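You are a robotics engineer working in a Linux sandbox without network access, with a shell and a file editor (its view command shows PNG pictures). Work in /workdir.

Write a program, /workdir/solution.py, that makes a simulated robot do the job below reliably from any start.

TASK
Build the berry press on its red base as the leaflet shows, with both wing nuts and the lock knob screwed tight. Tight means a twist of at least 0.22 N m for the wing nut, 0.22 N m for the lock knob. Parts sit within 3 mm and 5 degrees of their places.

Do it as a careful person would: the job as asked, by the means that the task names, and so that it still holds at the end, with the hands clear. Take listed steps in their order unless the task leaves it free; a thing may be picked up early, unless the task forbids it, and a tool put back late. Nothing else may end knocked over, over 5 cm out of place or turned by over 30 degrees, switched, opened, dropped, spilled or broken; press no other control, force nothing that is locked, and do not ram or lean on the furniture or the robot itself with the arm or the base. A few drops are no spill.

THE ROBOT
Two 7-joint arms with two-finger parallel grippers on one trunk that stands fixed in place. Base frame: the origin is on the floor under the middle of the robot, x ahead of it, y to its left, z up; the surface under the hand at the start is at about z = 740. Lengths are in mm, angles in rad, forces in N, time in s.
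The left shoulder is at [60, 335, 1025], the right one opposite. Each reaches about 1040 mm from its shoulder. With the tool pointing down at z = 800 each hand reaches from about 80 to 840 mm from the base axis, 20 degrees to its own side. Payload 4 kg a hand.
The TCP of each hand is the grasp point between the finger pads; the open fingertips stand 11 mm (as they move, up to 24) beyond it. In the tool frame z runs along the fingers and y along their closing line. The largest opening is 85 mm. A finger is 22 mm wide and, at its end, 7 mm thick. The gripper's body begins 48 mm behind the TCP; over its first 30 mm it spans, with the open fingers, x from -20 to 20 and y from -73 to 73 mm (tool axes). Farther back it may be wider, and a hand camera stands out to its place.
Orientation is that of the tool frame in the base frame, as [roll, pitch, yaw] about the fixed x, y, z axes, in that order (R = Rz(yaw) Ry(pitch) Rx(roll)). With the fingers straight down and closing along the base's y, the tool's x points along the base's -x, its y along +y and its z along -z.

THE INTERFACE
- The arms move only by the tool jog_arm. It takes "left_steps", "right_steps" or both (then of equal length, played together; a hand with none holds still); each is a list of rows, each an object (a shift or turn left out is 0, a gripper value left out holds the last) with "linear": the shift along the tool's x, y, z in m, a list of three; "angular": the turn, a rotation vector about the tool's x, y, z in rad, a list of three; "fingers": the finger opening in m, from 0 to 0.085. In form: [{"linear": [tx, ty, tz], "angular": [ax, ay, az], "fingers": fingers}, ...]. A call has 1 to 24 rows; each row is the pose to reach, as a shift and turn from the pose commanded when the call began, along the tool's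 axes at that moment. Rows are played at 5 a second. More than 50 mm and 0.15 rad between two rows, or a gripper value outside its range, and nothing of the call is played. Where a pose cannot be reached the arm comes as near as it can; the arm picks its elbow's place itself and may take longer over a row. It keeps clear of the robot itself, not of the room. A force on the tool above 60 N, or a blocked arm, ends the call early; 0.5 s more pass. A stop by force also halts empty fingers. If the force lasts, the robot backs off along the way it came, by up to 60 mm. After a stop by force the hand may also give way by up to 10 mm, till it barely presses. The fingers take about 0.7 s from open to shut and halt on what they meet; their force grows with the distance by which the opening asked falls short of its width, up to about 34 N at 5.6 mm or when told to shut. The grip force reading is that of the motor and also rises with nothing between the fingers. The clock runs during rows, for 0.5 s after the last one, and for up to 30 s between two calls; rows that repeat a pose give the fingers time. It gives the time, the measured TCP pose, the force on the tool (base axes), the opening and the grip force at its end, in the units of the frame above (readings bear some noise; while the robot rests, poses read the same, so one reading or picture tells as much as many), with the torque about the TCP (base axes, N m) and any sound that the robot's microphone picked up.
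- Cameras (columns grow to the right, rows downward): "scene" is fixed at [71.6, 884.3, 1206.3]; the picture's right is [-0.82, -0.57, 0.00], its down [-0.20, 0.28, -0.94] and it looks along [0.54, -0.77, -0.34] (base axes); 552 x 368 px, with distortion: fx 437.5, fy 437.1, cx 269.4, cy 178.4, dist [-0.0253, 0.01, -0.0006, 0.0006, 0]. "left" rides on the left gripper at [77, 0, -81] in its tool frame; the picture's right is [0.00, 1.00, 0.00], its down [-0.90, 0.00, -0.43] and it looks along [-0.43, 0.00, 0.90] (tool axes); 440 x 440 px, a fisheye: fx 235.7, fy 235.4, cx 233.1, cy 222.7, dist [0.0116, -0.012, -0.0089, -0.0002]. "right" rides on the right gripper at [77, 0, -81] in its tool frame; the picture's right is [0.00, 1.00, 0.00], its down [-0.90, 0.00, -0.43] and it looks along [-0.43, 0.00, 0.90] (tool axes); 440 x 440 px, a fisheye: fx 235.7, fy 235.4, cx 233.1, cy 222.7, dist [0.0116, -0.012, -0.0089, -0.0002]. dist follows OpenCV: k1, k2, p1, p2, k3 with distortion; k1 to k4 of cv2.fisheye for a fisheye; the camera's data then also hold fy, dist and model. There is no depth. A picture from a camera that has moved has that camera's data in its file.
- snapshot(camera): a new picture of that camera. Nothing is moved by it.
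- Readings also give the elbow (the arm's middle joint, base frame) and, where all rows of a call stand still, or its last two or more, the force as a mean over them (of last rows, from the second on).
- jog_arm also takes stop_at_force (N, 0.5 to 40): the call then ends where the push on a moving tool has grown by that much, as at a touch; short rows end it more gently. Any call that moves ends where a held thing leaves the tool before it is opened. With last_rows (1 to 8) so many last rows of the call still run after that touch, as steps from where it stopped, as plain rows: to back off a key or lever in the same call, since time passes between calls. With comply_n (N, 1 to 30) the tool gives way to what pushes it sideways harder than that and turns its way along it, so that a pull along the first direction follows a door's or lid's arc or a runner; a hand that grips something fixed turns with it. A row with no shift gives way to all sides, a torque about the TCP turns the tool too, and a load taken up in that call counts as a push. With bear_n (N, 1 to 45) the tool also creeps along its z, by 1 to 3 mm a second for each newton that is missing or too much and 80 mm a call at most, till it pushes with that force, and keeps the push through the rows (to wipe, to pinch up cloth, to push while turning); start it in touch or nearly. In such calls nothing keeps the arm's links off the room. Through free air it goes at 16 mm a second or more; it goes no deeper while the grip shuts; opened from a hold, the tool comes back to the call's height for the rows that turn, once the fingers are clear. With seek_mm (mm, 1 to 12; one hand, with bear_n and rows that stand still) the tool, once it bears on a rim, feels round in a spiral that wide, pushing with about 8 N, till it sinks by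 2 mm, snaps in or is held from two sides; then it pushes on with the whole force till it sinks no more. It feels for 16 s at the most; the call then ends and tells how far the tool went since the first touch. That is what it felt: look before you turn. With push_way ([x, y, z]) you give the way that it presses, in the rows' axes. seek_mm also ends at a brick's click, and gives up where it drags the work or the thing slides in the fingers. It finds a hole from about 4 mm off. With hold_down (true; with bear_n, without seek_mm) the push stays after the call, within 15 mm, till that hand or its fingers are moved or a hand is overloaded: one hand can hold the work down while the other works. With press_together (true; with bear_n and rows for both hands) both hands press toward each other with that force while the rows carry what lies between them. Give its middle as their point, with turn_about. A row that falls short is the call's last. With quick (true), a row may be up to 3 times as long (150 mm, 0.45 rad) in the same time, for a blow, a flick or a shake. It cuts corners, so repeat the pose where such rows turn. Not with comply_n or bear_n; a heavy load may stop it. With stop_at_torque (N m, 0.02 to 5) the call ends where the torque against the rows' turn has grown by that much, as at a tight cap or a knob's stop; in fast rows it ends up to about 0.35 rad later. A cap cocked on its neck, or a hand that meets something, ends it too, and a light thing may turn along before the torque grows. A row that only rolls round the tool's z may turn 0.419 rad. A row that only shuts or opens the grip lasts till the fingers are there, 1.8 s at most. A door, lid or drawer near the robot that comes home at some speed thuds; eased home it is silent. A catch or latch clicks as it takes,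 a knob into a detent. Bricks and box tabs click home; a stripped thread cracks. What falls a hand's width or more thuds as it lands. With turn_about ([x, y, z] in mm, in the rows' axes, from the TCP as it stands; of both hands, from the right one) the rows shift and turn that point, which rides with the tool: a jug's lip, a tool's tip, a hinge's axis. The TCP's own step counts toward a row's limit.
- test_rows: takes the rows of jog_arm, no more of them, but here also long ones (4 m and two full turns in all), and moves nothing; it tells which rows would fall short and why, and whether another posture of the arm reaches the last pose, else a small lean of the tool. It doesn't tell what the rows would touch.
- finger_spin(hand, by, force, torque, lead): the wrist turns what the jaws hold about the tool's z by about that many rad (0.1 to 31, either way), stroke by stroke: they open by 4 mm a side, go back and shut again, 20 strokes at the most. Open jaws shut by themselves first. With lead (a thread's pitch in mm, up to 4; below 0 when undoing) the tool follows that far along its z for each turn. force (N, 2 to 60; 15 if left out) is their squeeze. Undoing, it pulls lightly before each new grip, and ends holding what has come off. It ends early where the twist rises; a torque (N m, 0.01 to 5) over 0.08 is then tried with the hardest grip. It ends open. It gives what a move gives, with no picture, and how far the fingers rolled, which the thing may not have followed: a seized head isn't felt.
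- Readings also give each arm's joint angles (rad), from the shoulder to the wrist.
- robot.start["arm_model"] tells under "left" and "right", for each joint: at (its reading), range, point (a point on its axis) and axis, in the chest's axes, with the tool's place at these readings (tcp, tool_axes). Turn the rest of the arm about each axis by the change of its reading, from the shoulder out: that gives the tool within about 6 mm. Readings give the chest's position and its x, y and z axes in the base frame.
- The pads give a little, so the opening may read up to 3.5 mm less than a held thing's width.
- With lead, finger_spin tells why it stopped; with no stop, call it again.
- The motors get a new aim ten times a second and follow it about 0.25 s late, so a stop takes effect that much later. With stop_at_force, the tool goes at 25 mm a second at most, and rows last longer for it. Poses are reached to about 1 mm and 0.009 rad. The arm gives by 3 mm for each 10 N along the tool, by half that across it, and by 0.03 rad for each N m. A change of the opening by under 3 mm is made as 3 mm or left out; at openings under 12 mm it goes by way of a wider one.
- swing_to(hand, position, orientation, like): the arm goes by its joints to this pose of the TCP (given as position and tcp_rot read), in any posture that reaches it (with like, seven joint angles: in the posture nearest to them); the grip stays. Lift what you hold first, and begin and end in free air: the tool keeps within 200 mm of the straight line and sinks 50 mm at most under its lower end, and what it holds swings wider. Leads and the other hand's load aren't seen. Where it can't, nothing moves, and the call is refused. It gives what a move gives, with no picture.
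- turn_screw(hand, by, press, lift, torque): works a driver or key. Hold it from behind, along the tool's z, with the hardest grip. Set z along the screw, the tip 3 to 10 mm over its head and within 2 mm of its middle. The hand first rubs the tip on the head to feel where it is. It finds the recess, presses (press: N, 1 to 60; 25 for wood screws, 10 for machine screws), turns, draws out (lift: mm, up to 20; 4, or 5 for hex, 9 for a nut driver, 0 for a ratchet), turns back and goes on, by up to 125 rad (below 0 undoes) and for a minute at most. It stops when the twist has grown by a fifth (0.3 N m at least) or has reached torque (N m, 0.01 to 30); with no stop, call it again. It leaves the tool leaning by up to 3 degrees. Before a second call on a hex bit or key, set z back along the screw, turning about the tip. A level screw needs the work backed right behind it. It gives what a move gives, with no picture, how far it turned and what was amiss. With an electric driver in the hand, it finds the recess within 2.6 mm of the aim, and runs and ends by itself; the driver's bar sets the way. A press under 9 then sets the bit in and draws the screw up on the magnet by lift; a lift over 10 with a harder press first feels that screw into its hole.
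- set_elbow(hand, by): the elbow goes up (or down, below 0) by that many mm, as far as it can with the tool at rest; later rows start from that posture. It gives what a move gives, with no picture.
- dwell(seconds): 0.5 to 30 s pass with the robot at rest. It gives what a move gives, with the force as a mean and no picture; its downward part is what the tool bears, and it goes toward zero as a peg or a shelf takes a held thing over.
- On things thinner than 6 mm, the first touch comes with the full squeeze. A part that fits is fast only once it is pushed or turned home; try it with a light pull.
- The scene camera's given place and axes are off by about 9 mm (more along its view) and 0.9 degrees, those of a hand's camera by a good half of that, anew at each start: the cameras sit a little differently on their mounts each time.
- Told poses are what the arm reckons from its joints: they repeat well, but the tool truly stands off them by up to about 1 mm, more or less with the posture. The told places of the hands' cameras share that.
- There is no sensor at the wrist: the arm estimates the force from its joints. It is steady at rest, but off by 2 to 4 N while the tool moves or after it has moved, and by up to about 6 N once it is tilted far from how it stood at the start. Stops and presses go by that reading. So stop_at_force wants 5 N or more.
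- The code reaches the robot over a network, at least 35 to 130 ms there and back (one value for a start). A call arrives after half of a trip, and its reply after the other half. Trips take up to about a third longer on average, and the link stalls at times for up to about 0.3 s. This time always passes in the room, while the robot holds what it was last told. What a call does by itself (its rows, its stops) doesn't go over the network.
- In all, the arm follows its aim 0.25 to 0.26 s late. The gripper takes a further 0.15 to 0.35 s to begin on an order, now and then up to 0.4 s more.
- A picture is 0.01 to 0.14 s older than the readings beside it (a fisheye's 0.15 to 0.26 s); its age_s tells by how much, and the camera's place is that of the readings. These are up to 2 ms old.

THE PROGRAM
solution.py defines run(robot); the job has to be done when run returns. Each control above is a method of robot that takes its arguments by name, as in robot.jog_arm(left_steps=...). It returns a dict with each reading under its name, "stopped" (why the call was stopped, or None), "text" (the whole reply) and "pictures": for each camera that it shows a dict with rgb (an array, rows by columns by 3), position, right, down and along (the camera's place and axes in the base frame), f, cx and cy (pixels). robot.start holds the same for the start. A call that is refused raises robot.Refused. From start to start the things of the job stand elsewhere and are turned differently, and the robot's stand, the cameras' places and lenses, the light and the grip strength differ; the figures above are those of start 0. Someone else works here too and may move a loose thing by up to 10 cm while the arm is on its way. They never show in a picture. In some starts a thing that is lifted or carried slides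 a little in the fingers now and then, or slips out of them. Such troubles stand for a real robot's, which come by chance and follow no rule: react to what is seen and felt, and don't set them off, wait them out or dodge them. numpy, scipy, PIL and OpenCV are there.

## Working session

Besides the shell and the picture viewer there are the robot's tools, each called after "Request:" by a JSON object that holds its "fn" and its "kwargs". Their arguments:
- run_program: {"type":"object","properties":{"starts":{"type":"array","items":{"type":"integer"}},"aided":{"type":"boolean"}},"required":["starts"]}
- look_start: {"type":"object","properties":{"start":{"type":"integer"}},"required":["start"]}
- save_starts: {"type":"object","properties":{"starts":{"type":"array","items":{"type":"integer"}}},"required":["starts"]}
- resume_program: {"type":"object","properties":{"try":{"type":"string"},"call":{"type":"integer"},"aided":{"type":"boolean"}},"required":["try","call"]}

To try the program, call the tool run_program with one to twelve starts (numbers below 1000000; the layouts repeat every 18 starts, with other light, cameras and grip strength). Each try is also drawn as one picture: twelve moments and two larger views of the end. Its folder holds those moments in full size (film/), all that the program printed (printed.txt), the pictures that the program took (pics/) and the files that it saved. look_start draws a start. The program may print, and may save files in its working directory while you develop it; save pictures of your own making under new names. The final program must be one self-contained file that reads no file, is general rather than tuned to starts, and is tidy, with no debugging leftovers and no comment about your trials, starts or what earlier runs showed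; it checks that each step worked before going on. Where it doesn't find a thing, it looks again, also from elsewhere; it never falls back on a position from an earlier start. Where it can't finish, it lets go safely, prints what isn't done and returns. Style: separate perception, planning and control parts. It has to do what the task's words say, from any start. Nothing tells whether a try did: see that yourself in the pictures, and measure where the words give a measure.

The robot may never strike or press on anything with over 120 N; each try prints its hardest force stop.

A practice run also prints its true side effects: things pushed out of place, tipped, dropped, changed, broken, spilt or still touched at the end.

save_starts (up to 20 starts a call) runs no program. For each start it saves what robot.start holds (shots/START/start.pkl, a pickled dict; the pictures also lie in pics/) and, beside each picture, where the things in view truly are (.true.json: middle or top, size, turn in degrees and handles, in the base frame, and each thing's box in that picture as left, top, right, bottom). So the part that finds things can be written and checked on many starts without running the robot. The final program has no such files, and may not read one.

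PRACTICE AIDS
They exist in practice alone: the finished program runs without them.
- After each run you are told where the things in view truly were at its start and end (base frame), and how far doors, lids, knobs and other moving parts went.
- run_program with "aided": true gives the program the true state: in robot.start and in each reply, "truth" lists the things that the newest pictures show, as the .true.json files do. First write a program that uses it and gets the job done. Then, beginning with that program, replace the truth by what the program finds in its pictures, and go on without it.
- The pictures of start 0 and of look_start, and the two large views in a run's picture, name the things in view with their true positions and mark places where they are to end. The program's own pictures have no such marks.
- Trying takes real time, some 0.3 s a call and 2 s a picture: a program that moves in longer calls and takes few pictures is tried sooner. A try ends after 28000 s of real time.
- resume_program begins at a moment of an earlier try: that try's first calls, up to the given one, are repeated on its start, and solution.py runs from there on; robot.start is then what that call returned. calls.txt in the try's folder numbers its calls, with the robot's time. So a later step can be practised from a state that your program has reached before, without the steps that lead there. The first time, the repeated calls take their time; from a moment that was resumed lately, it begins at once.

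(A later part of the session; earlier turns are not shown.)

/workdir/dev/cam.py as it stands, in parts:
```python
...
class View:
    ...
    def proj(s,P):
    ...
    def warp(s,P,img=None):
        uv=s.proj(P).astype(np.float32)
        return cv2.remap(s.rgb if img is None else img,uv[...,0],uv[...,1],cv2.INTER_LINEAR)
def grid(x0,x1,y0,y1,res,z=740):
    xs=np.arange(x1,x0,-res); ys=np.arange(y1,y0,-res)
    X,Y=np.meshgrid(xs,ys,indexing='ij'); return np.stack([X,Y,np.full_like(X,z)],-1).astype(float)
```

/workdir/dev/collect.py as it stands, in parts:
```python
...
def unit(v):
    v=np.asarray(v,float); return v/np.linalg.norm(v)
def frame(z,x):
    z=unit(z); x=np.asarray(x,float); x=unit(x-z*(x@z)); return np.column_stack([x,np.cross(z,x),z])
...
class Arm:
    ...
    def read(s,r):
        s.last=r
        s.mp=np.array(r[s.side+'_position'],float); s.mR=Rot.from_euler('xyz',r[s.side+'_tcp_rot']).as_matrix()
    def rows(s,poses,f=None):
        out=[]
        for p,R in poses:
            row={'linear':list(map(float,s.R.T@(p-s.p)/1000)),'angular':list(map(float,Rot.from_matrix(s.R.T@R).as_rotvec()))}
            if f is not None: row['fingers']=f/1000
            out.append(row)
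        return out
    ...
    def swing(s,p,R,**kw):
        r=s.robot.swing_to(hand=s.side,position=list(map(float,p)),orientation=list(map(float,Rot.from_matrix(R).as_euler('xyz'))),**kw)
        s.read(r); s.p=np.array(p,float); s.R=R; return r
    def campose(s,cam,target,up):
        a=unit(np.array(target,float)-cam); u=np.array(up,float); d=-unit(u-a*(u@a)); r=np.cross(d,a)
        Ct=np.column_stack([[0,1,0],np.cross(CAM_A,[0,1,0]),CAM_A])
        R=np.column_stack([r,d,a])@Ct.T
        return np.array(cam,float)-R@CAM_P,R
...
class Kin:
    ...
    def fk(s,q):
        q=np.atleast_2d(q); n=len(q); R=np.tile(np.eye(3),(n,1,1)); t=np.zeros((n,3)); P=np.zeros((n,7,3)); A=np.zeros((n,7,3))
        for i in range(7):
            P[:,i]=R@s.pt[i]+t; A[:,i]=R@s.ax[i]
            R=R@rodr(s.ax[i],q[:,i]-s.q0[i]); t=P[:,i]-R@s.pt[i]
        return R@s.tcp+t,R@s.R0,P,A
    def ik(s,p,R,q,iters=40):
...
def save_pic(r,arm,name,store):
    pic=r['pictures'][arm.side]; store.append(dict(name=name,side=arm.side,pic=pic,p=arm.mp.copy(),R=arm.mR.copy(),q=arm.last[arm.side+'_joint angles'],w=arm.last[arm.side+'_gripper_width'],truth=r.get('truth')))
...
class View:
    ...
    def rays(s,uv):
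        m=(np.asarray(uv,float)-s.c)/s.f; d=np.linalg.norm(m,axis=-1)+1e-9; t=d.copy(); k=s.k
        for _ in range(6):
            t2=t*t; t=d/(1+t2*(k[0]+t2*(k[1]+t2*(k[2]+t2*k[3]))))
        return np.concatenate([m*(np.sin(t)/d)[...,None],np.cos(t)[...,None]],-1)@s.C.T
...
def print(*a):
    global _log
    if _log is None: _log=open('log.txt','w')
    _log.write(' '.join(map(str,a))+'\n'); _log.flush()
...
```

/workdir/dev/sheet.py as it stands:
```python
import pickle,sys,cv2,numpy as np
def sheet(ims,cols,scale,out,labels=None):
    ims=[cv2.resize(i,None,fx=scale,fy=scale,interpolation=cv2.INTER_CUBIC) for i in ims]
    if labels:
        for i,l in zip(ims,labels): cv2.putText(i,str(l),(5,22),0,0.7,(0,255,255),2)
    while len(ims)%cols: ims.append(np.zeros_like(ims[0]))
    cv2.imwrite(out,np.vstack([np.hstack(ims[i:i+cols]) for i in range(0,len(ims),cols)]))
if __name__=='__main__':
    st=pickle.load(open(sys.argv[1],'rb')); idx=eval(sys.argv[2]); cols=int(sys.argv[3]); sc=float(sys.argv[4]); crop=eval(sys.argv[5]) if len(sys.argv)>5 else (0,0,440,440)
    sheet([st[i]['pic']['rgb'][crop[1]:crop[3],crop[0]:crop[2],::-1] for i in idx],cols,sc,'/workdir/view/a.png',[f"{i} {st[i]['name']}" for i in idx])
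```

```bash
cd /workdir; cat > dev/exp_common.py <<'E'
import os
_log=None
def log(*a):
    global _log
    if _log is None: _log=open('log.txt','w')
    _log.write(' '.join(map(str,a))+'\n'); _log.flush()
np.set_printoptions(suppress=True,precision=2,linewidth=200)
Z=np.array([0,0,1.])
def rot(a,th): return Rot.from_rotvec(unit(a)*th).as_matrix()
def dirz(deg): return np.array([np.cos(np.radians(deg)),np.sin(np.radians(deg)),0])
class X:
    def __init__(s,robot):
        s.robot=robot; s.A={k:Arm(robot,k) for k in('left','right')}; s.K={k:Kin(robot.start,k) for k in s.A}; s.store=[]; s.truth={}
        s.T=robot.start['truth']; s.qlog=[]
        for k in s.A: save_pic(robot.start,s.A[k],'start',s.store)
    def find(s,name,near=None):
        c=[t for t in s.T if name in t['name']]
        if near is not None: c.sort(key=lambda t:np.linalg.norm(np.array(t['centre'][:2])-near[:2]))
        return c[0]
    def q(s,side): return np.array(s.A[side].last[side+'_joint angles'])
    def solve(s,side,p,R):
        K=s.K[side]; w=p-R[:,2]*310
        az=np.arctan2(*(w-K.pt[1])[1::-1])*(-1 if side=='left' else 1)
        seeds=np.array([[az-.2,.5,-.2,1.3,q5,1.0,q7] for q5 in(-1.2,0,1.2) for q7 in(-2.2,0,2.2)]+[s.q(side)])
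        q,e=K.ik(np.tile(p,(len(seeds),1)),np.tile(R,(len(seeds),1,1)),seeds,60)
        c=np.abs(q-s.q(side)).sum(1)+3*np.abs(q[:,2])+1000*e
        return q[c.argmin()],e[c.argmin()]
    def move(s,side,p,R,lift=0):
        a=s.A[side]; p=np.array(p,float); q,e=s.solve(side,p,R)
        if e>.02: log('NO IK',side,p,e); return False
        q0=s.q(side); t=np.linspace(0,1,200); P,Rs,_,_=s.K[side].fk(q0+t[:,None]*(q-q0))
        P+=(a.p-P[0])*(1-t[:,None])+(p-P[-1])*t[:,None]; P[:,2]=np.maximum(P[:,2],a.p[2]+t*(p[2]-a.p[2]))+lift*np.sin(np.pi*t)
        d=np.maximum(np.linalg.norm(np.diff(P,axis=0),axis=1)/40,Rot.from_matrix(Rs[1:]@Rs[:-1].transpose(0,2,1)).magnitude()/.12).cumsum(); n=int(np.ceil(d[-1]))
        idx=np.minimum(np.searchsorted(d,np.arange(1,n+1)*d[-1]/n)+1,199); poses=[(P[i],Rs[i]) for i in idx]+[(p,R)]
        for i in range(0,len(poses),24):
            ch=poses[i:i+24]; r=s.robot.jog_arm(**{side+'_steps':a.rows(ch)}); a.read(r); a.p,a.R=ch[-1]
            if r['stopped']: log('STOP',r['stopped']); a.p=a.mp.copy(); a.R=a.mR.copy(); break
        err=np.linalg.norm(a.mp-p)
        log('move',side,p,'plan',q,'got',s.q(side),'err',round(err,1),r['time_s']); s.qlog.append((side,q0,poses,s.q(side)))
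        if err>8:
            log(r['text'][:300])
            try: a.swing(p,R,like=list(map(float,q)))
            except s.robot.Refused as ex: log('refused',ex); return False
        return True
    def say(s,side,name,r=None):
        a=s.A[side]; r=r or a.last
        log(name,'t',r['time_s'],'p',a.mp,'cmd',a.p,'F',r[side+'_contact_force'],'M',r[side+'_moment'],'w',r[side+'_gripper_width'],r[side+'_grasp_force'],'stop',r['stopped'],{k:v for k,v in r.items() if not k.startswith(('left_','right_','chest')) and k not in('text','pictures','truth','stopped','time_s') and 'allow a turn' not in k})
    def go(s,side,p,R=None,name='go',**kw):
        a=s.A[side]; a.go(p,R,**kw); s.say(side,name); return a.last
    def grip(s,side,w):
        a=s.A[side]; r=s.robot.jog_arm(**{side+'_steps':[{'fingers':w/1000}]*3}); a.read(r); s.say(side,f'grip{w}')
    def wait(s,t=.6):
        r=s.robot.dwell(seconds=t)
        for a in s.A.values(): a.read(r)
    def snap(s,side,name):
        s.wait(); r=s.robot.snapshot(camera=side); save_pic(r,s.A[side],name,s.store)
        o=s.A['left' if side=='right' else 'right']; s.store[-1].update(op=o.mp.copy(),oR=o.mR.copy(),ow=o.last[o.side+'_gripper_width'])
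        s.now=r.get('truth'); s.save(); return s.now
    def tr(s,name,near=None):
        c=[t for t in s.now if name in t['name']]
        if near is not None: c.sort(key=lambda t:np.linalg.norm(np.array(t['centre'])-near))
        if c: log('   truth',{k:c[0][k] for k in('name','centre','yaw','tilt','foot_top_z')}); return c[0]
    def look(s,side,cam,target,up,name,via=None):
        p,R=s.A[side].campose(np.array(cam,float),target,up)
        if s.move(side,p,R): return s.snap(side,name)
    def pick(s,side,p,R,w=70,up=110,close=0):
        p=np.array(p,float); s.grip(side,w); s.move(side,p+Z*up,R); s.snap(side,'pre'); s.go(side,p+Z*25); s.go(side,p,stop_at_force=15); s.snap(side,'at'); s.grip(side,close); s.go(side,p+Z*up); s.snap(side,'lifted')
    def save(s): pickle.dump(s.store,open('store.pkl','wb')); pickle.dump(s.qlog,open('qlog.pkl','wb'))
E
cat > solution.py <<'E'
import os,sys,time,subprocess
def run(robot):
    print(os.getcwd(),os.cpu_count(),[k for k in dir(robot) if not k.startswith('_')])
E
```

```text
(no output)
```

Request:
{"fn": "run_program", "kwargs": {"starts": [0], "aided": true}}

```text
start 0: the program ran to its end; ended at 0 s after 0 calls; force stops 0; side effects: none; picture: runs/006_start0/film.png
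truly, at the start (base frame, mm): berry press base middle [619.0, 12.0, 849.0], turned -88.0 degrees; oak stave middle [621.0, 186.0, 746.0], turned 109.0 degrees; oak stave middle [579.0, 440.0, 746.0], turned 46.0 degrees; oak stave middle [458.0, 90.0, 746.0], turned -40.0 degrees; oak stave middle [780.0, 59.0, 746.0], turned 141.0 degrees; oak stave middle [660.0, 478.0, 797.0], turned -85.0 degrees; oak stave middle [728.0, 406.0, 751.0], turned -90.0 degrees; oak stave middle [823.0, 217.0, 746.0], turned 47.0 degrees; oak stave middle [888.0, 409.0, 746.0], turned -43.0 degrees; basket hoop middle [514.0, 274.0, 751.0], turned -76.0 degrees; sieve sleeve middle [767.0, -182.0, 802.0], turned 173.0 degrees; wooden plunger middle [833.0, -309.0, 804.0], turned -80.0 degrees; press crossbar middle [516.0, -371.0, 789.0], turned 71.0 degrees; press handle middle [628.0, -238.0, 749.0], turned -82.0 degrees; wing nut middle [725.0, -383.0, 749.0], turned 160.0 degrees; wing nut middle [755.0, -456.0, 749.0], turned 52.0 degrees
truly, at the end (base frame, mm): berry press base middle [619.0, 12.0, 849.0], turned -88.0 degrees; oak stave middle [621.0, 186.0, 746.0], turned 109.0 degrees; oak stave middle [579.0, 440.0, 746.0], turned 46.0 degrees; oak stave middle [458.0, 90.0, 746.0], turned -40.0 degrees; oak stave middle [780.0, 59.0, 746.0], turned 141.0 degrees; oak stave middle [660.0, 478.0, 797.0], turned -85.0 degrees; oak stave middle [728.0, 406.0, 751.0], turned -90.0 degrees; oak stave middle [823.0, 217.0, 746.0], turned 47.0 degrees; oak stave middle [888.0, 409.0, 746.0], turned -43.0 degrees; basket hoop middle [514.0, 274.0, 751.0], turned -76.0 degrees; sieve sleeve middle [767.0, -182.0, 802.0], turned 173.0 degrees; wooden plunger middle [833.0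, -309.0, 804.0], turned -80.0 degrees; press crossbar middle [516.0, -371.0, 789.0], turned 71.0 degrees; press handle middle [628.0, -238.0, 749.0], turned -82.0 degrees; wing nut middle [725.0, -383.0, 749.0], turned 160.0 degrees; wing nut middle [755.0, -456.0, 749.0], turned 52.0 degrees
/workdir/runs/006_start0 2 ['Refused', 'start']
```

```bash
cd /workdir; cat > dev/cal0.py <<'E'
import sys,pickle; sys.path.insert(0,'/workdir/dev')
from cam import *
from scipy.spatial.transform import Rotation as Rot
np.set_printoptions(suppress=True,precision=2,linewidth=200)
G=pickle.load(open('/workdir/dev/grip.pkl','rb'))
def mkview(s,d):
    C0,o0=G['C0'],G['o0']; v=View(s['pic']); Rc=v.C@C0.T; R=s['R']@Rot.from_rotvec(Rot.from_matrix(s['R'].T@Rc).as_rotvec()/2).as_matrix()
    return View(s['pic'],R@C0@Rot.from_rotvec(d[3:]/300).as_matrix(),s['p']+R@(o0+C0@d[:3]))
E
python3 - <<'E'
import sys; sys.path.insert(0,'/workdir/dev')
from cal0 import *
import json
print(list(G['D'])[:4])
st=pickle.load(open('runs/004_start0/store.pkl','rb'))
V=[mkview(s,G['D']['4_start0'+s['side']]) for s in st]
g=grid(380,1000,-560,600,1.0,750)
best=np.full(g.shape[:2],1e9); im=np.zeros(g.shape,np.uint8)
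for v in V:
    uv=v.proj(g); d=np.linalg.norm(g-v.o,axis=-1)+1e4*((uv[...,1]>270)|(np.linalg.norm(uv-v.c,axis=-1)>200)); m=d<best; best[m]=d[m]; im[m]=v.warp(g)[m]
im=im[...,::-1].copy()
T=json.load(open('shots/0/pics/000_scene.true.json')) 
T=T if isinstance(T,list) else T['things']
for t in T:
    c=np.array(t['centre'][:2]); a=np.radians(t['yaw']); e=c+30*np.array([np.cos(a),np.sin(a)])
    f=lambda p:(int(600-p[1]),int(1000-p[0])); cv2.arrowedLine(im,f(c),f(e),(255,0,0),1)
cv2.imwrite('view/a.png',im)
E
```

```text
['4_start0left', '4_start0right', '4_start1left', '4_start1right']
```

View /workdir/view/a.png

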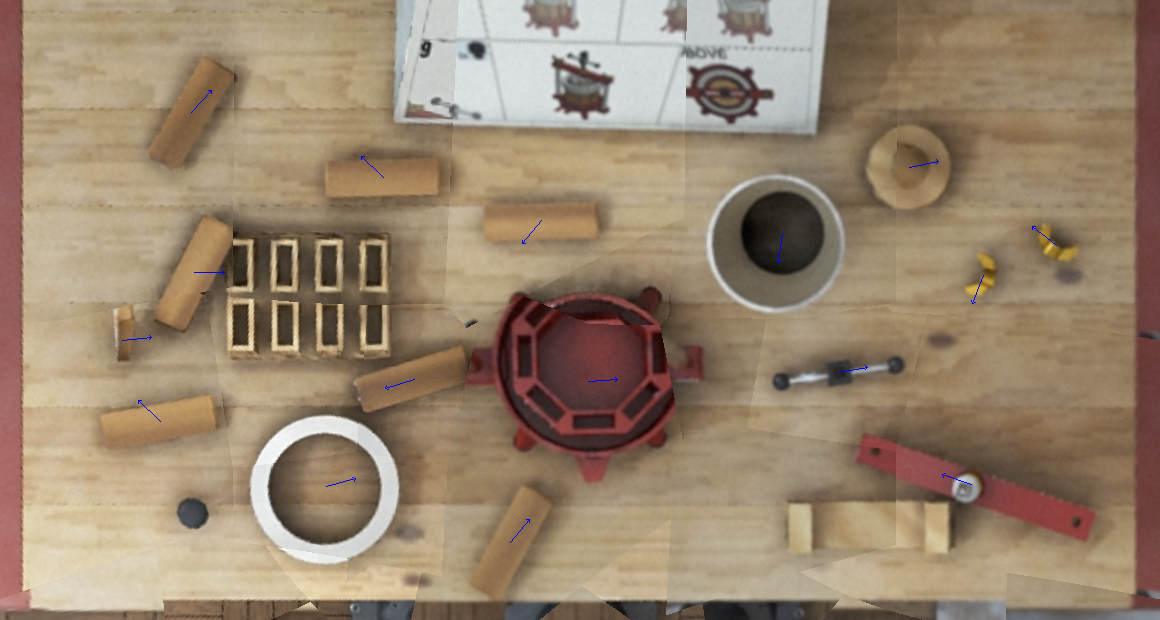

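```bash
mkdir -p /workdir/src; cd /workdir; cat > src/a_geometry.py <<'E'
import cv2
import numpy as np
from scipy import ndimage
from scipy.spatial import ConvexHull
from scipy.spatial.transform import Rotation

# ======================================================================================
# Geometry: poses are 4x4 matrices in mm, shapes are unions of convex solids
# ======================================================================================

X, Y, Z = np.eye(3)


def unit(v):
    v = np.asarray(v, float)
    return v / (np.linalg.norm(v, axis=-1, keepdims=True) + 1e-12)


def norm(v):
    return np.linalg.norm(v, axis=-1)


def heading(angle):
    return np.array([np.cos(angle), np.sin(angle), 0.0])


def pose(at=(0, 0, 0), turn=(0, 0, 0)):
    """Pose from a place and a rotation vector or matrix."""
    T = np.eye(4)
    T[:3, :3] = turn if np.ndim(turn) == 2 else Rotation.from_rotvec(turn).as_matrix()
    T[:3, 3] = at
    return T


def aimed(at, z, x):
    """Pose with the given z axis and its x axis as near to `x` as can be."""
    z = unit(z)
    x = unit(x - z * np.dot(x, z))
    return pose(at, np.column_stack([x, np.cross(z, x), z]))


def inverse(T):
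    return pose(-T[:3, 3] @ T[:3, :3], T[:3, :3].T)


def carry(T, points):
    return np.asarray(points) @ T[:3, :3].T + T[:3, 3]


def shifted(T, by):
    return pose(T[:3, 3] + by, T[:3, :3])


def turned(T, turn, about):
    """T turned by a rotation vector about a point, both in the outer frame."""
    R = Rotation.from_rotvec(turn).as_matrix()
    return pose(about + R @ (T[:3, 3] - about), R @ T[:3, :3])


def turn_between(A, B):
    """Rotation vector, in the outer frame, that takes A's axes to B's."""
    return Rotation.from_matrix(B[:3, :3] @ A[:3, :3].T).as_rotvec()


def blend(A, B, share):
    return shifted(turned(A, share * turn_between(A, B), A[:3, 3]), share * (B[:3, 3] - A[:3, 3]))


def circle(radius, z, count, phase=0.0):
    a = phase + np.arange(count) * 2 * np.pi / count
    return np.column_stack([radius * np.cos(a), radius * np.sin(a), np.full(count, float(z))])


class Shape:
    """Convex solids (corner lists) with the lines that show in a picture.

    marks: rows of point, tangent.  rounds: rows of point, axis, radius, for the outline of a
    rod.  balls: rows of middle, radius.
    """

    def __init__(self, solids=(), marks=(), rounds=(), balls=()):
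        self.solids = [np.asarray(s, float) for s in solids]
        self.marks = np.reshape(marks, (-1, 6))
        self.rounds = np.reshape(rounds, (-1, 7))
        self.balls = np.reshape(balls, (-1, 4))
        self._planes = None
        self._skin = None

    def __add__(self, other):
        return Shape(self.solids + other.solids, np.vstack([self.marks, other.marks]),
                     np.vstack([self.rounds, other.rounds]), np.vstack([self.balls, other.balls]))

    def moved(self, T):
        R, m, r, b = T[:3, :3], self.marks, self.rounds, self.balls
        return Shape([carry(T, s) for s in self.solids],
                     np.hstack([carry(T, m[:, :3]), m[:, 3:] @ R.T]),
                     np.hstack([carry(T, r[:, :3]), r[:, 3:6] @ R.T, r[:, 6:]]),
                     np.hstack([carry(T, b[:, :3]), b[:, 3:]]))

    def repeated(self, count):
        """Copies spread evenly round the z axis."""
        return sum((self.moved(pose(turn=Z * 2 * np.pi * k / count)) for k in range(count)), Shape())

    def plain(self):
        return Shape(self.solids)

    @property
    def planes(self):
        """All face planes, and where each solid's planes begin."""
        if self._planes is None:
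            faces = [np.unique(ConvexHull(s).equations.round(4), axis=0) for s in self.solids]
            starts = np.cumsum([0] + [len(f) for f in faces[:-1]])
            self._planes = np.vstack(faces).astype(np.float32), starts
        return self._planes

    def distance(self, points):
        """Distance of points from the shape (never too large), below 0 inside."""
        planes, starts = self.planes
        height = planes[:, :3] @ points.astype(np.float32).T + planes[:, 3:]
        return np.min([h.max(0) for h in np.split(height, starts[1:])], axis=0)

    def hides(self, points, eye, shrink=0.35):
        """Which points cannot be seen from the eye."""
        planes, starts = self.planes
        here = planes[:, :3] @ points.astype(np.float32).T + planes[:, 3:] + shrink
        there = (planes[:, :3] @ eye + planes[:, 3] + shrink).astype(np.float32)[:, None]
        cross = here / (here - there + np.float32(1e-9))
        enter = np.where(here > 0, np.where(there > 0, 2, cross), 0)
        leave = np.where((here <= 0) & (there > 0), cross, 1)
        return (np.maximum.reduceat(enter, starts) < np.minimum.reduceat(leave, starts)).any(0)

    def outline(self, eye):
        """Points and tangents of all lines as seen from the eye, hidden ones too."""
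        points, tangents = [self.marks[:, :3]], [self.marks[:, 3:]]
        at, axis, radius = self.rounds[:, :3], self.rounds[:, 3:6], self.rounds[:, 6:]
        to_eye = eye - at - axis * ((eye - at) * axis).sum(1, keepdims=True)
        cos = np.minimum(radius / (norm(to_eye)[:, None] + 1e-9), 1)
        for side in (1, -1):
            out = unit(to_eye) * cos + side * np.cross(axis, unit(to_eye)) * np.sqrt(1 - cos ** 2)
            points.append(at + radius * out)
            tangents.append(axis)
        for ball in self.balls:
            F = aimed(ball[:3], eye - ball[:3], unit([1, 0.3, 0.01]))
            cos = ball[3] / norm(eye - ball[:3])
            rim = circle(ball[3] * np.sqrt(1 - cos ** 2), ball[3] * cos, 12)
            points.append(carry(F, rim))
            tangents.append(unit(np.cross(Z, rim)) @ F[:3, :3].T)
        return np.vstack(points), np.vstack(tangents)


def lines(corners, step=5.0, closed=False):
    """Marks along a run of straight edges."""
    corners = np.asarray(corners, float)
    ends = np.roll(corners, -1, 0) if closed else corners[1:]
    marks = []
    for a, b in zip(corners, ends):
        count = max(1, int(norm(b - a) / step + 0.37))
        marks += [np.r_[a + (b - a) * (k + 0.5) / count, unit(b - a)] for k in range(count)]
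    return Shape(marks=marks)


def ring(radius, z, step=5.0):
    rim = circle(radius, z, max(8, int(2 * np.pi * radius / step)))
    return Shape(marks=np.hstack([rim, unit(np.cross(Z, rim))]))


def loft(bottom, top, step=5.0):
    """Convex solid between two polygons with as many corners, all its edges marked."""
    shape = Shape([np.vstack([bottom, top])]) + lines(bottom, step, True) + lines(top, step, True)
    return sum((lines(pair, step) for pair in zip(bottom, top)), shape)


def oblong(x0, x1, y0, y1, z):
    return np.array([[x0, y0, z], [x1, y0, z], [x1, y1, z], [x0, y1, z]], float)


def box(x0, x1, y0, y1, z0, z1, step=5.0):
    return loft(oblong(x0, x1, y0, y1, z0), oblong(x0, x1, y0, y1, z1), step)


def drum(radius, z0, z1, step=5.0, sides=12):
    """Upright cylinder with its rims and outline."""
    count = max(1, int((z1 - z0) / step + 0.37))
    rounds = [[0, 0, z0 + (z1 - z0) * (k + 0.5) / count, 0, 0, 1, radius] for k in range(count)]
    solid = np.vstack([circle(radius, z0, sides), circle(radius, z1, sides)])
    return Shape([solid], rounds=rounds) + ring(radius, z0, step) + ring(radius, z1, step)


def tube(inner, outer, z0, z1, sides=16):
    """Solids of an upright tube, without marks."""
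    inner = inner / np.cos(np.pi / sides)
    wall = np.vstack([circle(r, z, sides)[:2] for r in (inner, outer) for z in (z0, z1)])
    return Shape([wall]).repeated(sides)


def ball(radius, at):
    solid = np.vstack([circle(radius * np.cos(a), radius * np.sin(a), 6, a) for a in (-1.1, -0.35, 0.35, 1.1)])
    return Shape([solid + at], balls=[np.r_[at, radius]])
E
cat > dev/meas.py <<'E'
import sys,pickle; sys.path.insert(0,'/workdir/dev'); sys.path.insert(0,'/workdir/src')
from a_geometry import *
from cal0 import mkview,G,View
from sheet import sheet
def feat(v):
    if not hasattr(v,'F'):
        f=v.rgb.astype(np.float32); y=f.mean(2); v.F=np.dstack([y,(f[...,0]-f[...,1])*1.0,(f[...,1]-f[...,2])*1.0])
    return v.F
def probe(v,P,T,reach):
    uv=v.proj(P); t=unit(v.proj(P+.05*T)-uv); n=t[:,::-1]*[1,-1]; o=np.arange(-reach-1.5,reach+1.51,.5)
    Q=(uv[:,None,None]+n[:,None,None]*o[None,:,None,None]+t[:,None,None]*np.array([-1.2,0,1.2])[None,None,:,None]).reshape(len(uv),-1,2).astype(np.float32)
    pr=cv2.remap(feat(v),Q[...,0],Q[...,1],cv2.INTER_CUBIC).reshape(len(uv),-1,3,3).mean(2)
    g=norm(pr[:,3:]-pr[:,:-3])/(1.5*np.sqrt((pr[:,3:,0]+pr[:,:-3,0]+30)/250)); o=(o[3:]+o[:-3])/2
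    a,b,c=g[:,:-2],g[:,1:-1],g[:,2:]; pk=(b>=a)&(b>c); d=o[1:-1]+.25*(a-c)/np.minimum(a-2*b+c,-1e-6)*pk
    return uv,n,d,pk*b**2/(b**2+8**2)
def usable(v,P):
    uv=v.proj(P); return (uv.min(1)>4)&(uv.max(1)<435)&(norm(uv-v.c)<235)&~((uv[:,1]>275)&(abs(uv[:,0]-v.c[0])>getattr(v,'free',55)))
def fit(build,prm,free,views,sigmas=(3,2,1.5,1,.7,.6),prior=5.):
    """build(prm)->world Shape; free: names"""
    prm=dict(prm); x0=np.array([prm[k] for k in free],float); x=x0.copy()
    mk=lambda x:build({**prm,**dict(zip(free,x))})
    for sg in sigmas:
        S=mk(x); Sd=[mk(x+1e-4*e) for e in np.eye(len(x))]; Js=[];Ds=[];Ws=[]
        for v in views:
            P,T=S.outline(v.o); ok=usable(v,P)&(norm(np.cross(T,unit(P-v.o)))>.25)
            if S.solids: ok&=~S.hides(P,v.o)
            if hasattr(v,'occ'): ok&=~v.occ.hides(P,v.o)
            if ok.sum()<2: continue
            uv,n,d,w=probe(v,P[ok],T[ok],np.ceil(3*sg))
            Js.append(np.column_stack([((v.proj(s.outline(v.o)[0][ok])-uv)*n).sum(1)/1e-4 for s in Sd])); Ds.append(d); Ws.append(w)
        J=np.vstack(Js); D=np.vstack(Ds); W=np.vstack(Ws); dx=np.zeros(len(x))
        for _ in range(8):
            w=W*np.exp(-.5*((D-(J@dx)[:,None])/sg)**2); s=w.sum(1); tg=(w*D).sum(1)/(s+1e-9); wt=s/(s+.15)/sg**2
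            H=(J.T*wt)@J+np.eye(len(x))/prior**2; dx=np.linalg.solve(H,(J.T*wt)@tg+(x0-x)/prior**2)
        x=x+dx
    sd=np.sqrt(np.diag(np.linalg.inv(H))); print('support %.2f n %d'%(s.mean(),len(s)),' '.join(f'{k}={a:.1f}({b:.1f})' for k,a,b in zip(free,x,sd)))
    return {**prm,**dict(zip(free,x))}
def draw(S,views,out='/workdir/view/a.png',size=640,cols=3,margin=1.15,dots=True):
    ims=[]
    for v in views:
        P,T=S.outline(v.o); uv=v.proj(P); inn=(uv.min(1)>0)&(uv.max(1)<440)
        ok=inn&(~S.hides(P,v.o) if S.solids else True); lo,hi=uv[inn].min(0),uv[inn].max(0); c=(lo+hi)/2; k=size/((hi-lo).max()*margin+8)
        M=np.array([[k,0,size/2-k*c[0]],[0,k,size/2-k*c[1]]]); im=cv2.warpAffine(v.rgb[...,::-1],M,(size,size),flags=cv2.INTER_CUBIC)
        if dots:
            for p in uv[ok]*k+M[:,2]: cv2.circle(im,tuple(int(a*16) for a in p),20,(0,255,0),-1,cv2.LINE_AA,4)
        ims.append(im)
    sheet(ims,min(cols,len(ims)),1,out)
def views0():
    st=pickle.load(open('/workdir/runs/003_start0/store.pkl','rb')); return [mkview(s,G['D']['4_start0'+s['side']]) for s in st]
def survey0():
    st=pickle.load(open('/workdir/runs/004_start0/store.pkl','rb')); return [mkview(s,G['D']['4_start0'+s['side']]) for s in st]
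def tri(obs):
    A=np.zeros((3,3));b=np.zeros(3)
    for v,uv in obs:
        r=v.rays(np.array(uv,float)); M=np.eye(3)-np.outer(r,r); A+=M; b+=M@v.o
    return np.linalg.solve(A,b)
E
python3 - <<'E'
import sys; sys.path.insert(0,'/workdir/dev')
from meas import *
V=views0()
f=lambda k,x,y:(V[k],((x-(k%2)*880)/2-.25,(y-(k//2)*760)/2-.25))
print('slot corner',tri([f(1,1336,252),f(3,1322,940),f(0,523,290)]))
print('stud top',tri([f(0,333,60),f(1,1025,542),f(2,522,1457)]),tri([f(0,533,660),f(2,838,1140)]))
print('shoulder',tri([f(0,347,95),f(1,1052,492)]),tri([f(0,523,615),f(2,806,1108)]))
print('spout',tri([f(1,1368,155),f(3,1395,790),f(0,606,290)]))
E
```

```text
slot corner [575.53  -8.12 777.98]
stud top [633.31 -92.63 954.36] [627.62 120.09 954.63]
shoulder [634.62 -93.31 928.44] [627.1  118.75 931.69]
spout [522.13   2.01 778.04]
```

```bash
cd /workdir; cat > dev/m_base.py <<'E'
import sys; sys.path.insert(0,'/workdir/dev')
from meas import *
V=views0()
def build(p):
    g=type('g',(),p); t=np.tan(np.pi/8)
    s=lines(oblong(g.s0,g.s1,-g.sw,g.sw,g.zt),4,True)+lines([[g.ri,-g.ri*t,g.zt],[g.ri,g.ri*t,g.zt]],4)+lines([[g.ro,-g.ro*t,g.zt],[g.ro,g.ro*t,g.zt]],4)
    s=s+lines([[g.ri,-g.ri*t,g.zf],[g.ri,g.ri*t,g.zf]],4)+Shape([np.vstack([[[g.ri,-g.ri*t,z],[g.ri,g.ri*t,z],[g.ro,-g.ro*t,z],[g.ro,g.ro*t,z]] for z in(g.zf,g.zt)])])
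    S=s.repeated(8)+ring(g.r0,g.zr)+ring(g.r1,g.zr)+tube(g.r0,g.r1,10,g.zr)
    post=(drum(g.pr,50,g.zs,5,)+drum(g.sr,g.zs,g.ze,2.5)).moved(pose([g.px,0,0]))
    return (S+post.repeated(2)).moved(pose([g.x,g.y,740],Z*g.yaw/100))
p=dict(x=630.4,y=13,yaw=-88*np.pi/1.8,s0=51,s1=65,sw=19,zt=38,ri=48.5,ro=68,zf=20,r0=78,r1=82,zr=32,pr=7,zs=190,ze=215,sr=4,px=106)
vs=[V[i] for i in(0,1,2,3,4)]
p=fit(build,p,['x','y','yaw','zt','zr','r0','r1','px'],vs,(3,2,1.5))
p=fit(build,p,list(p),vs,(2,1.5,1,.7,.6))
draw(build(p),[V[i] for i in(0,3)],size=1000)
E
python3 dev/m_base.py
```

```text
support 0.81 n 4021 x=630.7(0.1) y=12.8(0.0) yaw=-154.4(0.1) zt=38.7(0.1) zr=30.7(0.2) r0=81.2(0.1) r1=81.6(0.1) px=106.3(0.1)
support 0.46 n 4113 x=630.4(0.0) y=12.4(0.0) yaw=-154.1(0.0) s0=49.8(0.0) s1=64.0(0.0) sw=19.5(0.1) zt=36.3(0.1) ri=49.8(0.0) ro=65.1(0.0) zf=25.8(0.2) r0=81.8(0.0) r1=81.8(0.0) zr=28.9(0.1) pr=8.3(0.0) zs=189.4(0.1) ze=217.3(0.1) sr=3.7(0.0) px=106.2(0.0)
```

View /workdir/view/a.png

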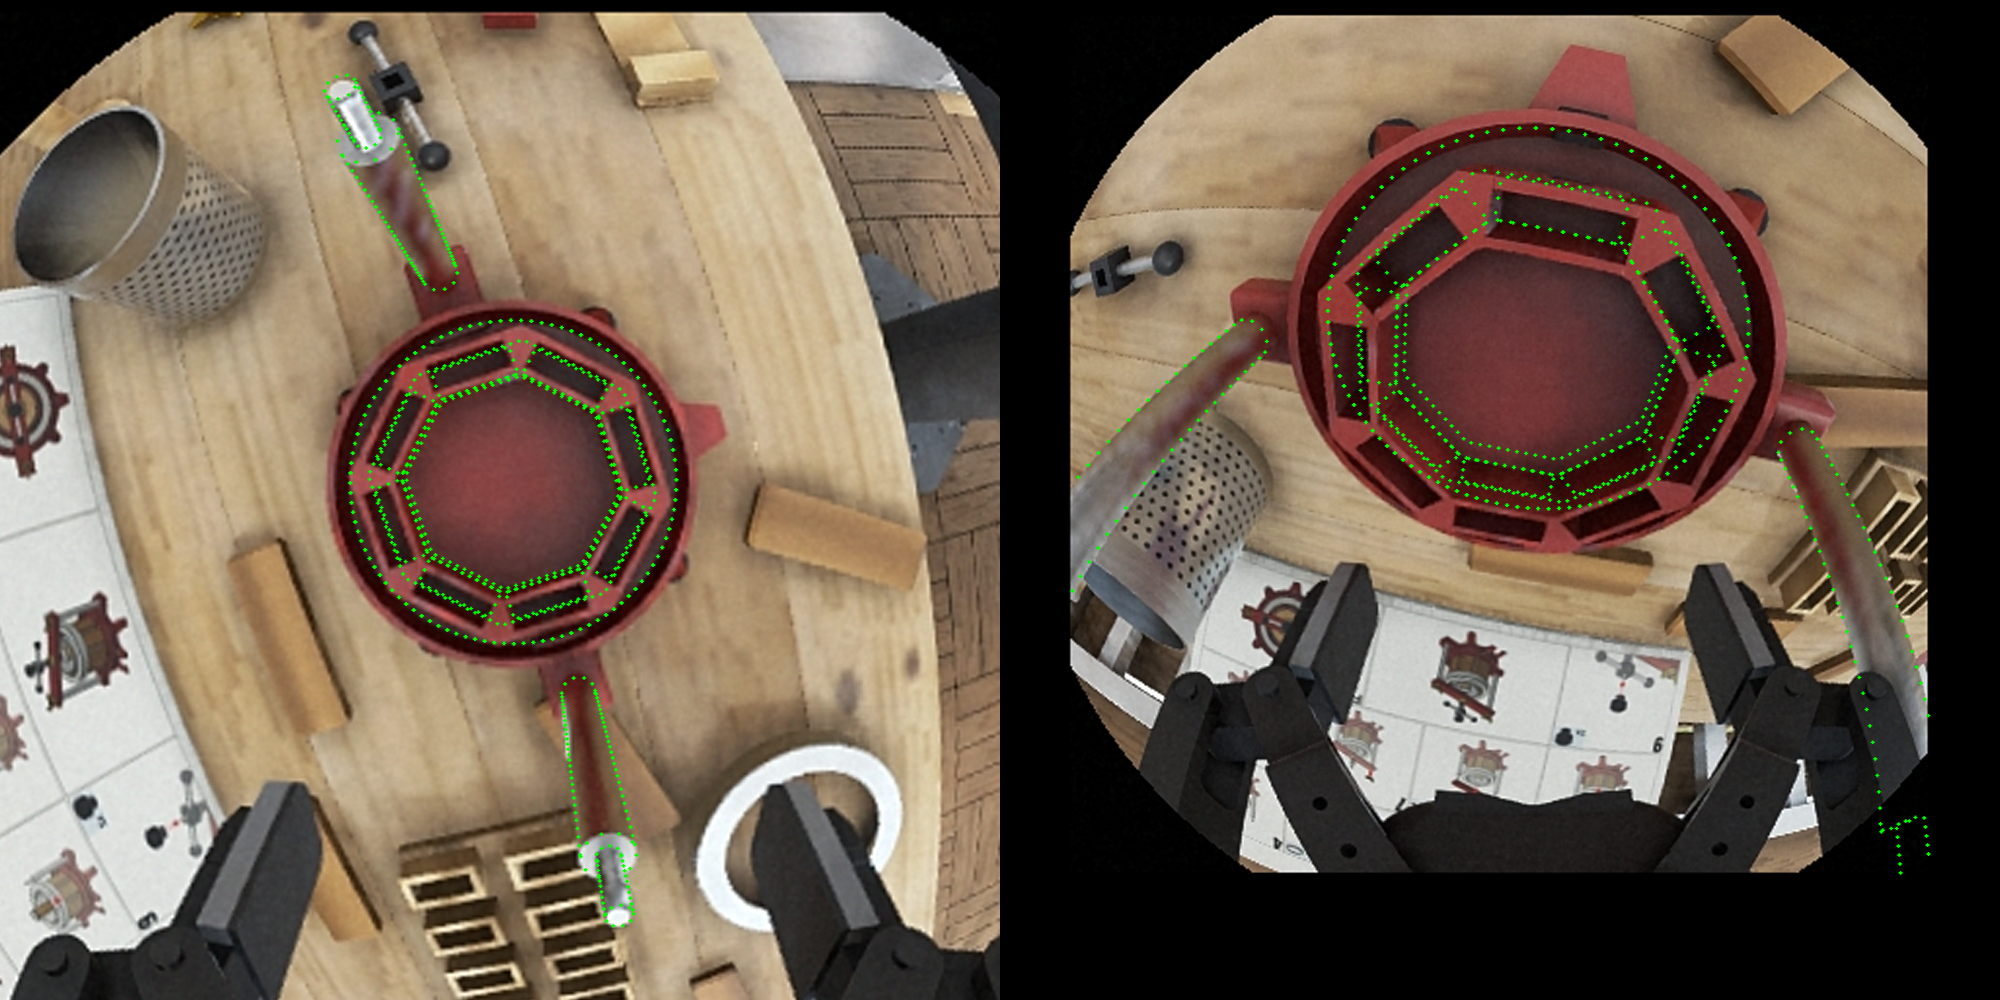

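```bash
cd /workdir; python3 - <<'E'
import re
s=open('dev/m_base.py').read()
s=s[:s.index('p=dict(')]+'''
p=dict(x=630.4,y=12.6,yaw=-154.2,s0=49,s1=62,sw=19,zt=56,ri=46,ro=65,zf=30,r0=81,r1=85,zr=42,pr=8,zs=189.5,ze=217.3,sr=4,px=106)
vs=[V[i] for i in(0,1,2,3,4)]
for zt in(50,56,62):
    q=fit(build,{**p,'zt':zt,'zr':zt-14},['x','y','yaw','zt','zr','s0','s1','ri','ro'],vs,(3,2,1.5,1))
p=fit(build,q,list(p),vs,(1.5,1,.7,.6,.6))
draw(build(p),[V[i] for i in(2,3)],size=900)
'''
open('dev/m_base.py','w').write(s)
E
python3 dev/m_base.py
```

```text
support 0.59 n 4055 x=630.8(0.0) y=12.4(0.0) yaw=-154.1(0.0) zt=49.6(0.1) zr=37.5(0.1) s0=50.8(0.1) s1=61.6(0.1) ri=52.5(0.1) ro=68.6(0.1)
support 0.79 n 3997 x=630.4(0.0) y=12.8(0.0) yaw=-154.2(0.0) zt=62.9(0.1) zr=48.0(0.1) s0=47.5(0.1) s1=63.3(0.1) ri=50.8(0.1) ro=67.3(0.1)
support 0.79 n 4024 x=630.4(0.0) y=12.8(0.0) yaw=-154.2(0.0) zt=63.0(0.1) zr=48.5(0.1) s0=47.5(0.1) s1=63.3(0.1) ri=50.7(0.1) ro=67.3(0.1)
support 0.75 n 4082 x=630.3(0.0) y=12.8(0.0) yaw=-154.3(0.0) s0=47.4(0.0) s1=63.2(0.0) sw=18.1(0.0) zt=63.0(0.0) ri=50.7(0.0) ro=67.2(0.0) zf=35.6(0.1) r0=82.7(0.0) r1=82.7(0.0) zr=52.1(0.1) pr=8.3(0.0) zs=189.4(0.1) ze=217.4(0.1) sr=3.5(0.0) px=106.1(0.0)
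```

View /workdir/view/a.png

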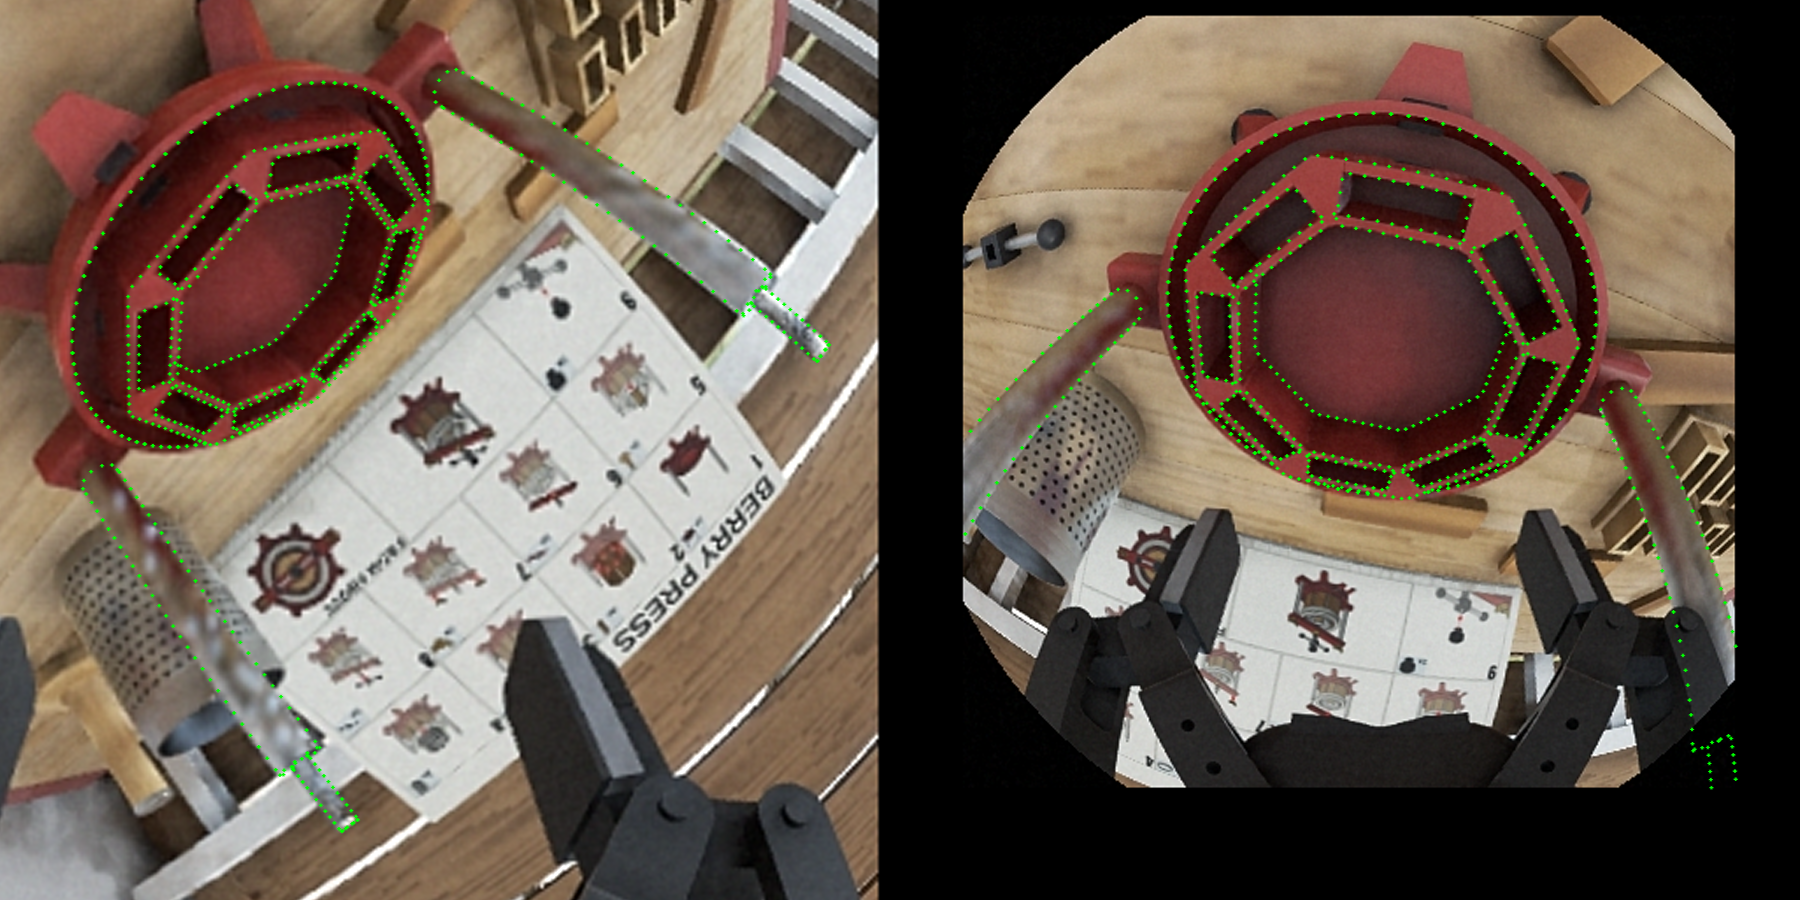

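```bash
cd /workdir; cat > dev/m_rest.py <<'E'
import sys; sys.path.insert(0,'/workdir/dev')
from meas import *
V=views0(); SV=survey0()
def px(k,x,y,n): return (V[k],((x-(n%3)*704)/1.6-.2,(y-(n//3)*608)/1.6-.2))
print('hole',tri([px(10,1585,857,5),px(11,337,35,0)]),tri([px(10,1971,877,5),px(11,492,445,0),px(12,862,106,1)]))
print('top',tri([px(10,1786,866,5),px(11,292,286,0)]),'collar',tri([px(10,1784,864,5),px(11,358,260,0)]))
print('balls',tri([px(12,1171,388,1),px(13,1848,326,2),px(17,1645,710,5)]),tri([px(12,961,525,1),px(14,415,740,3),px(17,1497,800,5)]))
print('knob',tri([px(5,1365,308,1),px(7,1757,275,2)]))
print('nut tips',tri([px(14,393,795,3),px(17,1483,822,5)]),tri([px(14,430,898,3),px(16,892,660,4),px(17,1490,862,5)]))
def bar(p):
    g=type('g',(),p)
    S=box(-g.L,g.L,-g.W,g.W,g.z0,g.z1)+ring(g.hr,g.z1,2).moved(pose([g.hx,0,0])).repeated(2)+drum(g.br,g.z1,g.bz,3)+drum(g.sr,g.bz,g.c0,3)+drum(g.cr,g.c0,g.c1,3)+box(-g.q,g.q,-g.q,g.q,g.c1,g.qz,3)+drum(g.tr,g.qz,g.tz,2)
    return S.moved(pose([g.x,g.y,740],Z*g.yaw/100))
p=dict(x=516,y=-371,yaw=71*1.745,L=121,W=15,z0=16,z1=30,hr=4.5,hx=106,br=14,bz=38,sr=7,c0=62,c1=66,cr=11,q=5,qz=84,tr=3.5,tz=99)
vs=[V[i] for i in(10,11,12,13)]
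p=fit(bar,p,['x','y','yaw','z0','z1'],vs,(4,3,2,1.5,1))
p=fit(bar,p,list(p),vs,(3,2,1.5,1,.7))
draw(bar(p),vs[:2],size=900)
E
python3 dev/m_rest.py
```

```text
hole [ 482.34 -471.16  772.39] [ 549.76 -271.    770.96]
top [ 514.48 -371.34  837.78] collar [ 515.97 -371.54  808.89]
balls [ 690.81 -234.    748.69] [ 705.69 -348.69  748.22]
knob [489.57 409.41 758.86]
nut tips [ 714.2  -366.11  750.5 ] [ 745.88 -377.97  749.27]
support 0.68 n 741 x=515.9(0.0) y=-371.8(0.0) yaw=124.5(0.1) z0=15.9(0.2) z1=31.2(0.1)
support 0.66 n 728 x=515.9(0.0) y=-371.7(0.0) yaw=124.6(0.0) L=120.5(0.1) W=15.1(0.0) z0=16.1(0.1) z1=31.2(0.1) hr=4.2(0.1) hx=106.1(0.1) br=14.0(0.1) bz=36.8(0.2) sr=6.9(0.1) c0=66.3(0.2) c1=69.8(0.1) cr=11.2(0.1) q=4.9(0.1) qz=84.6(0.2) tr=2.9(0.1) tz=96.4(0.2)
```

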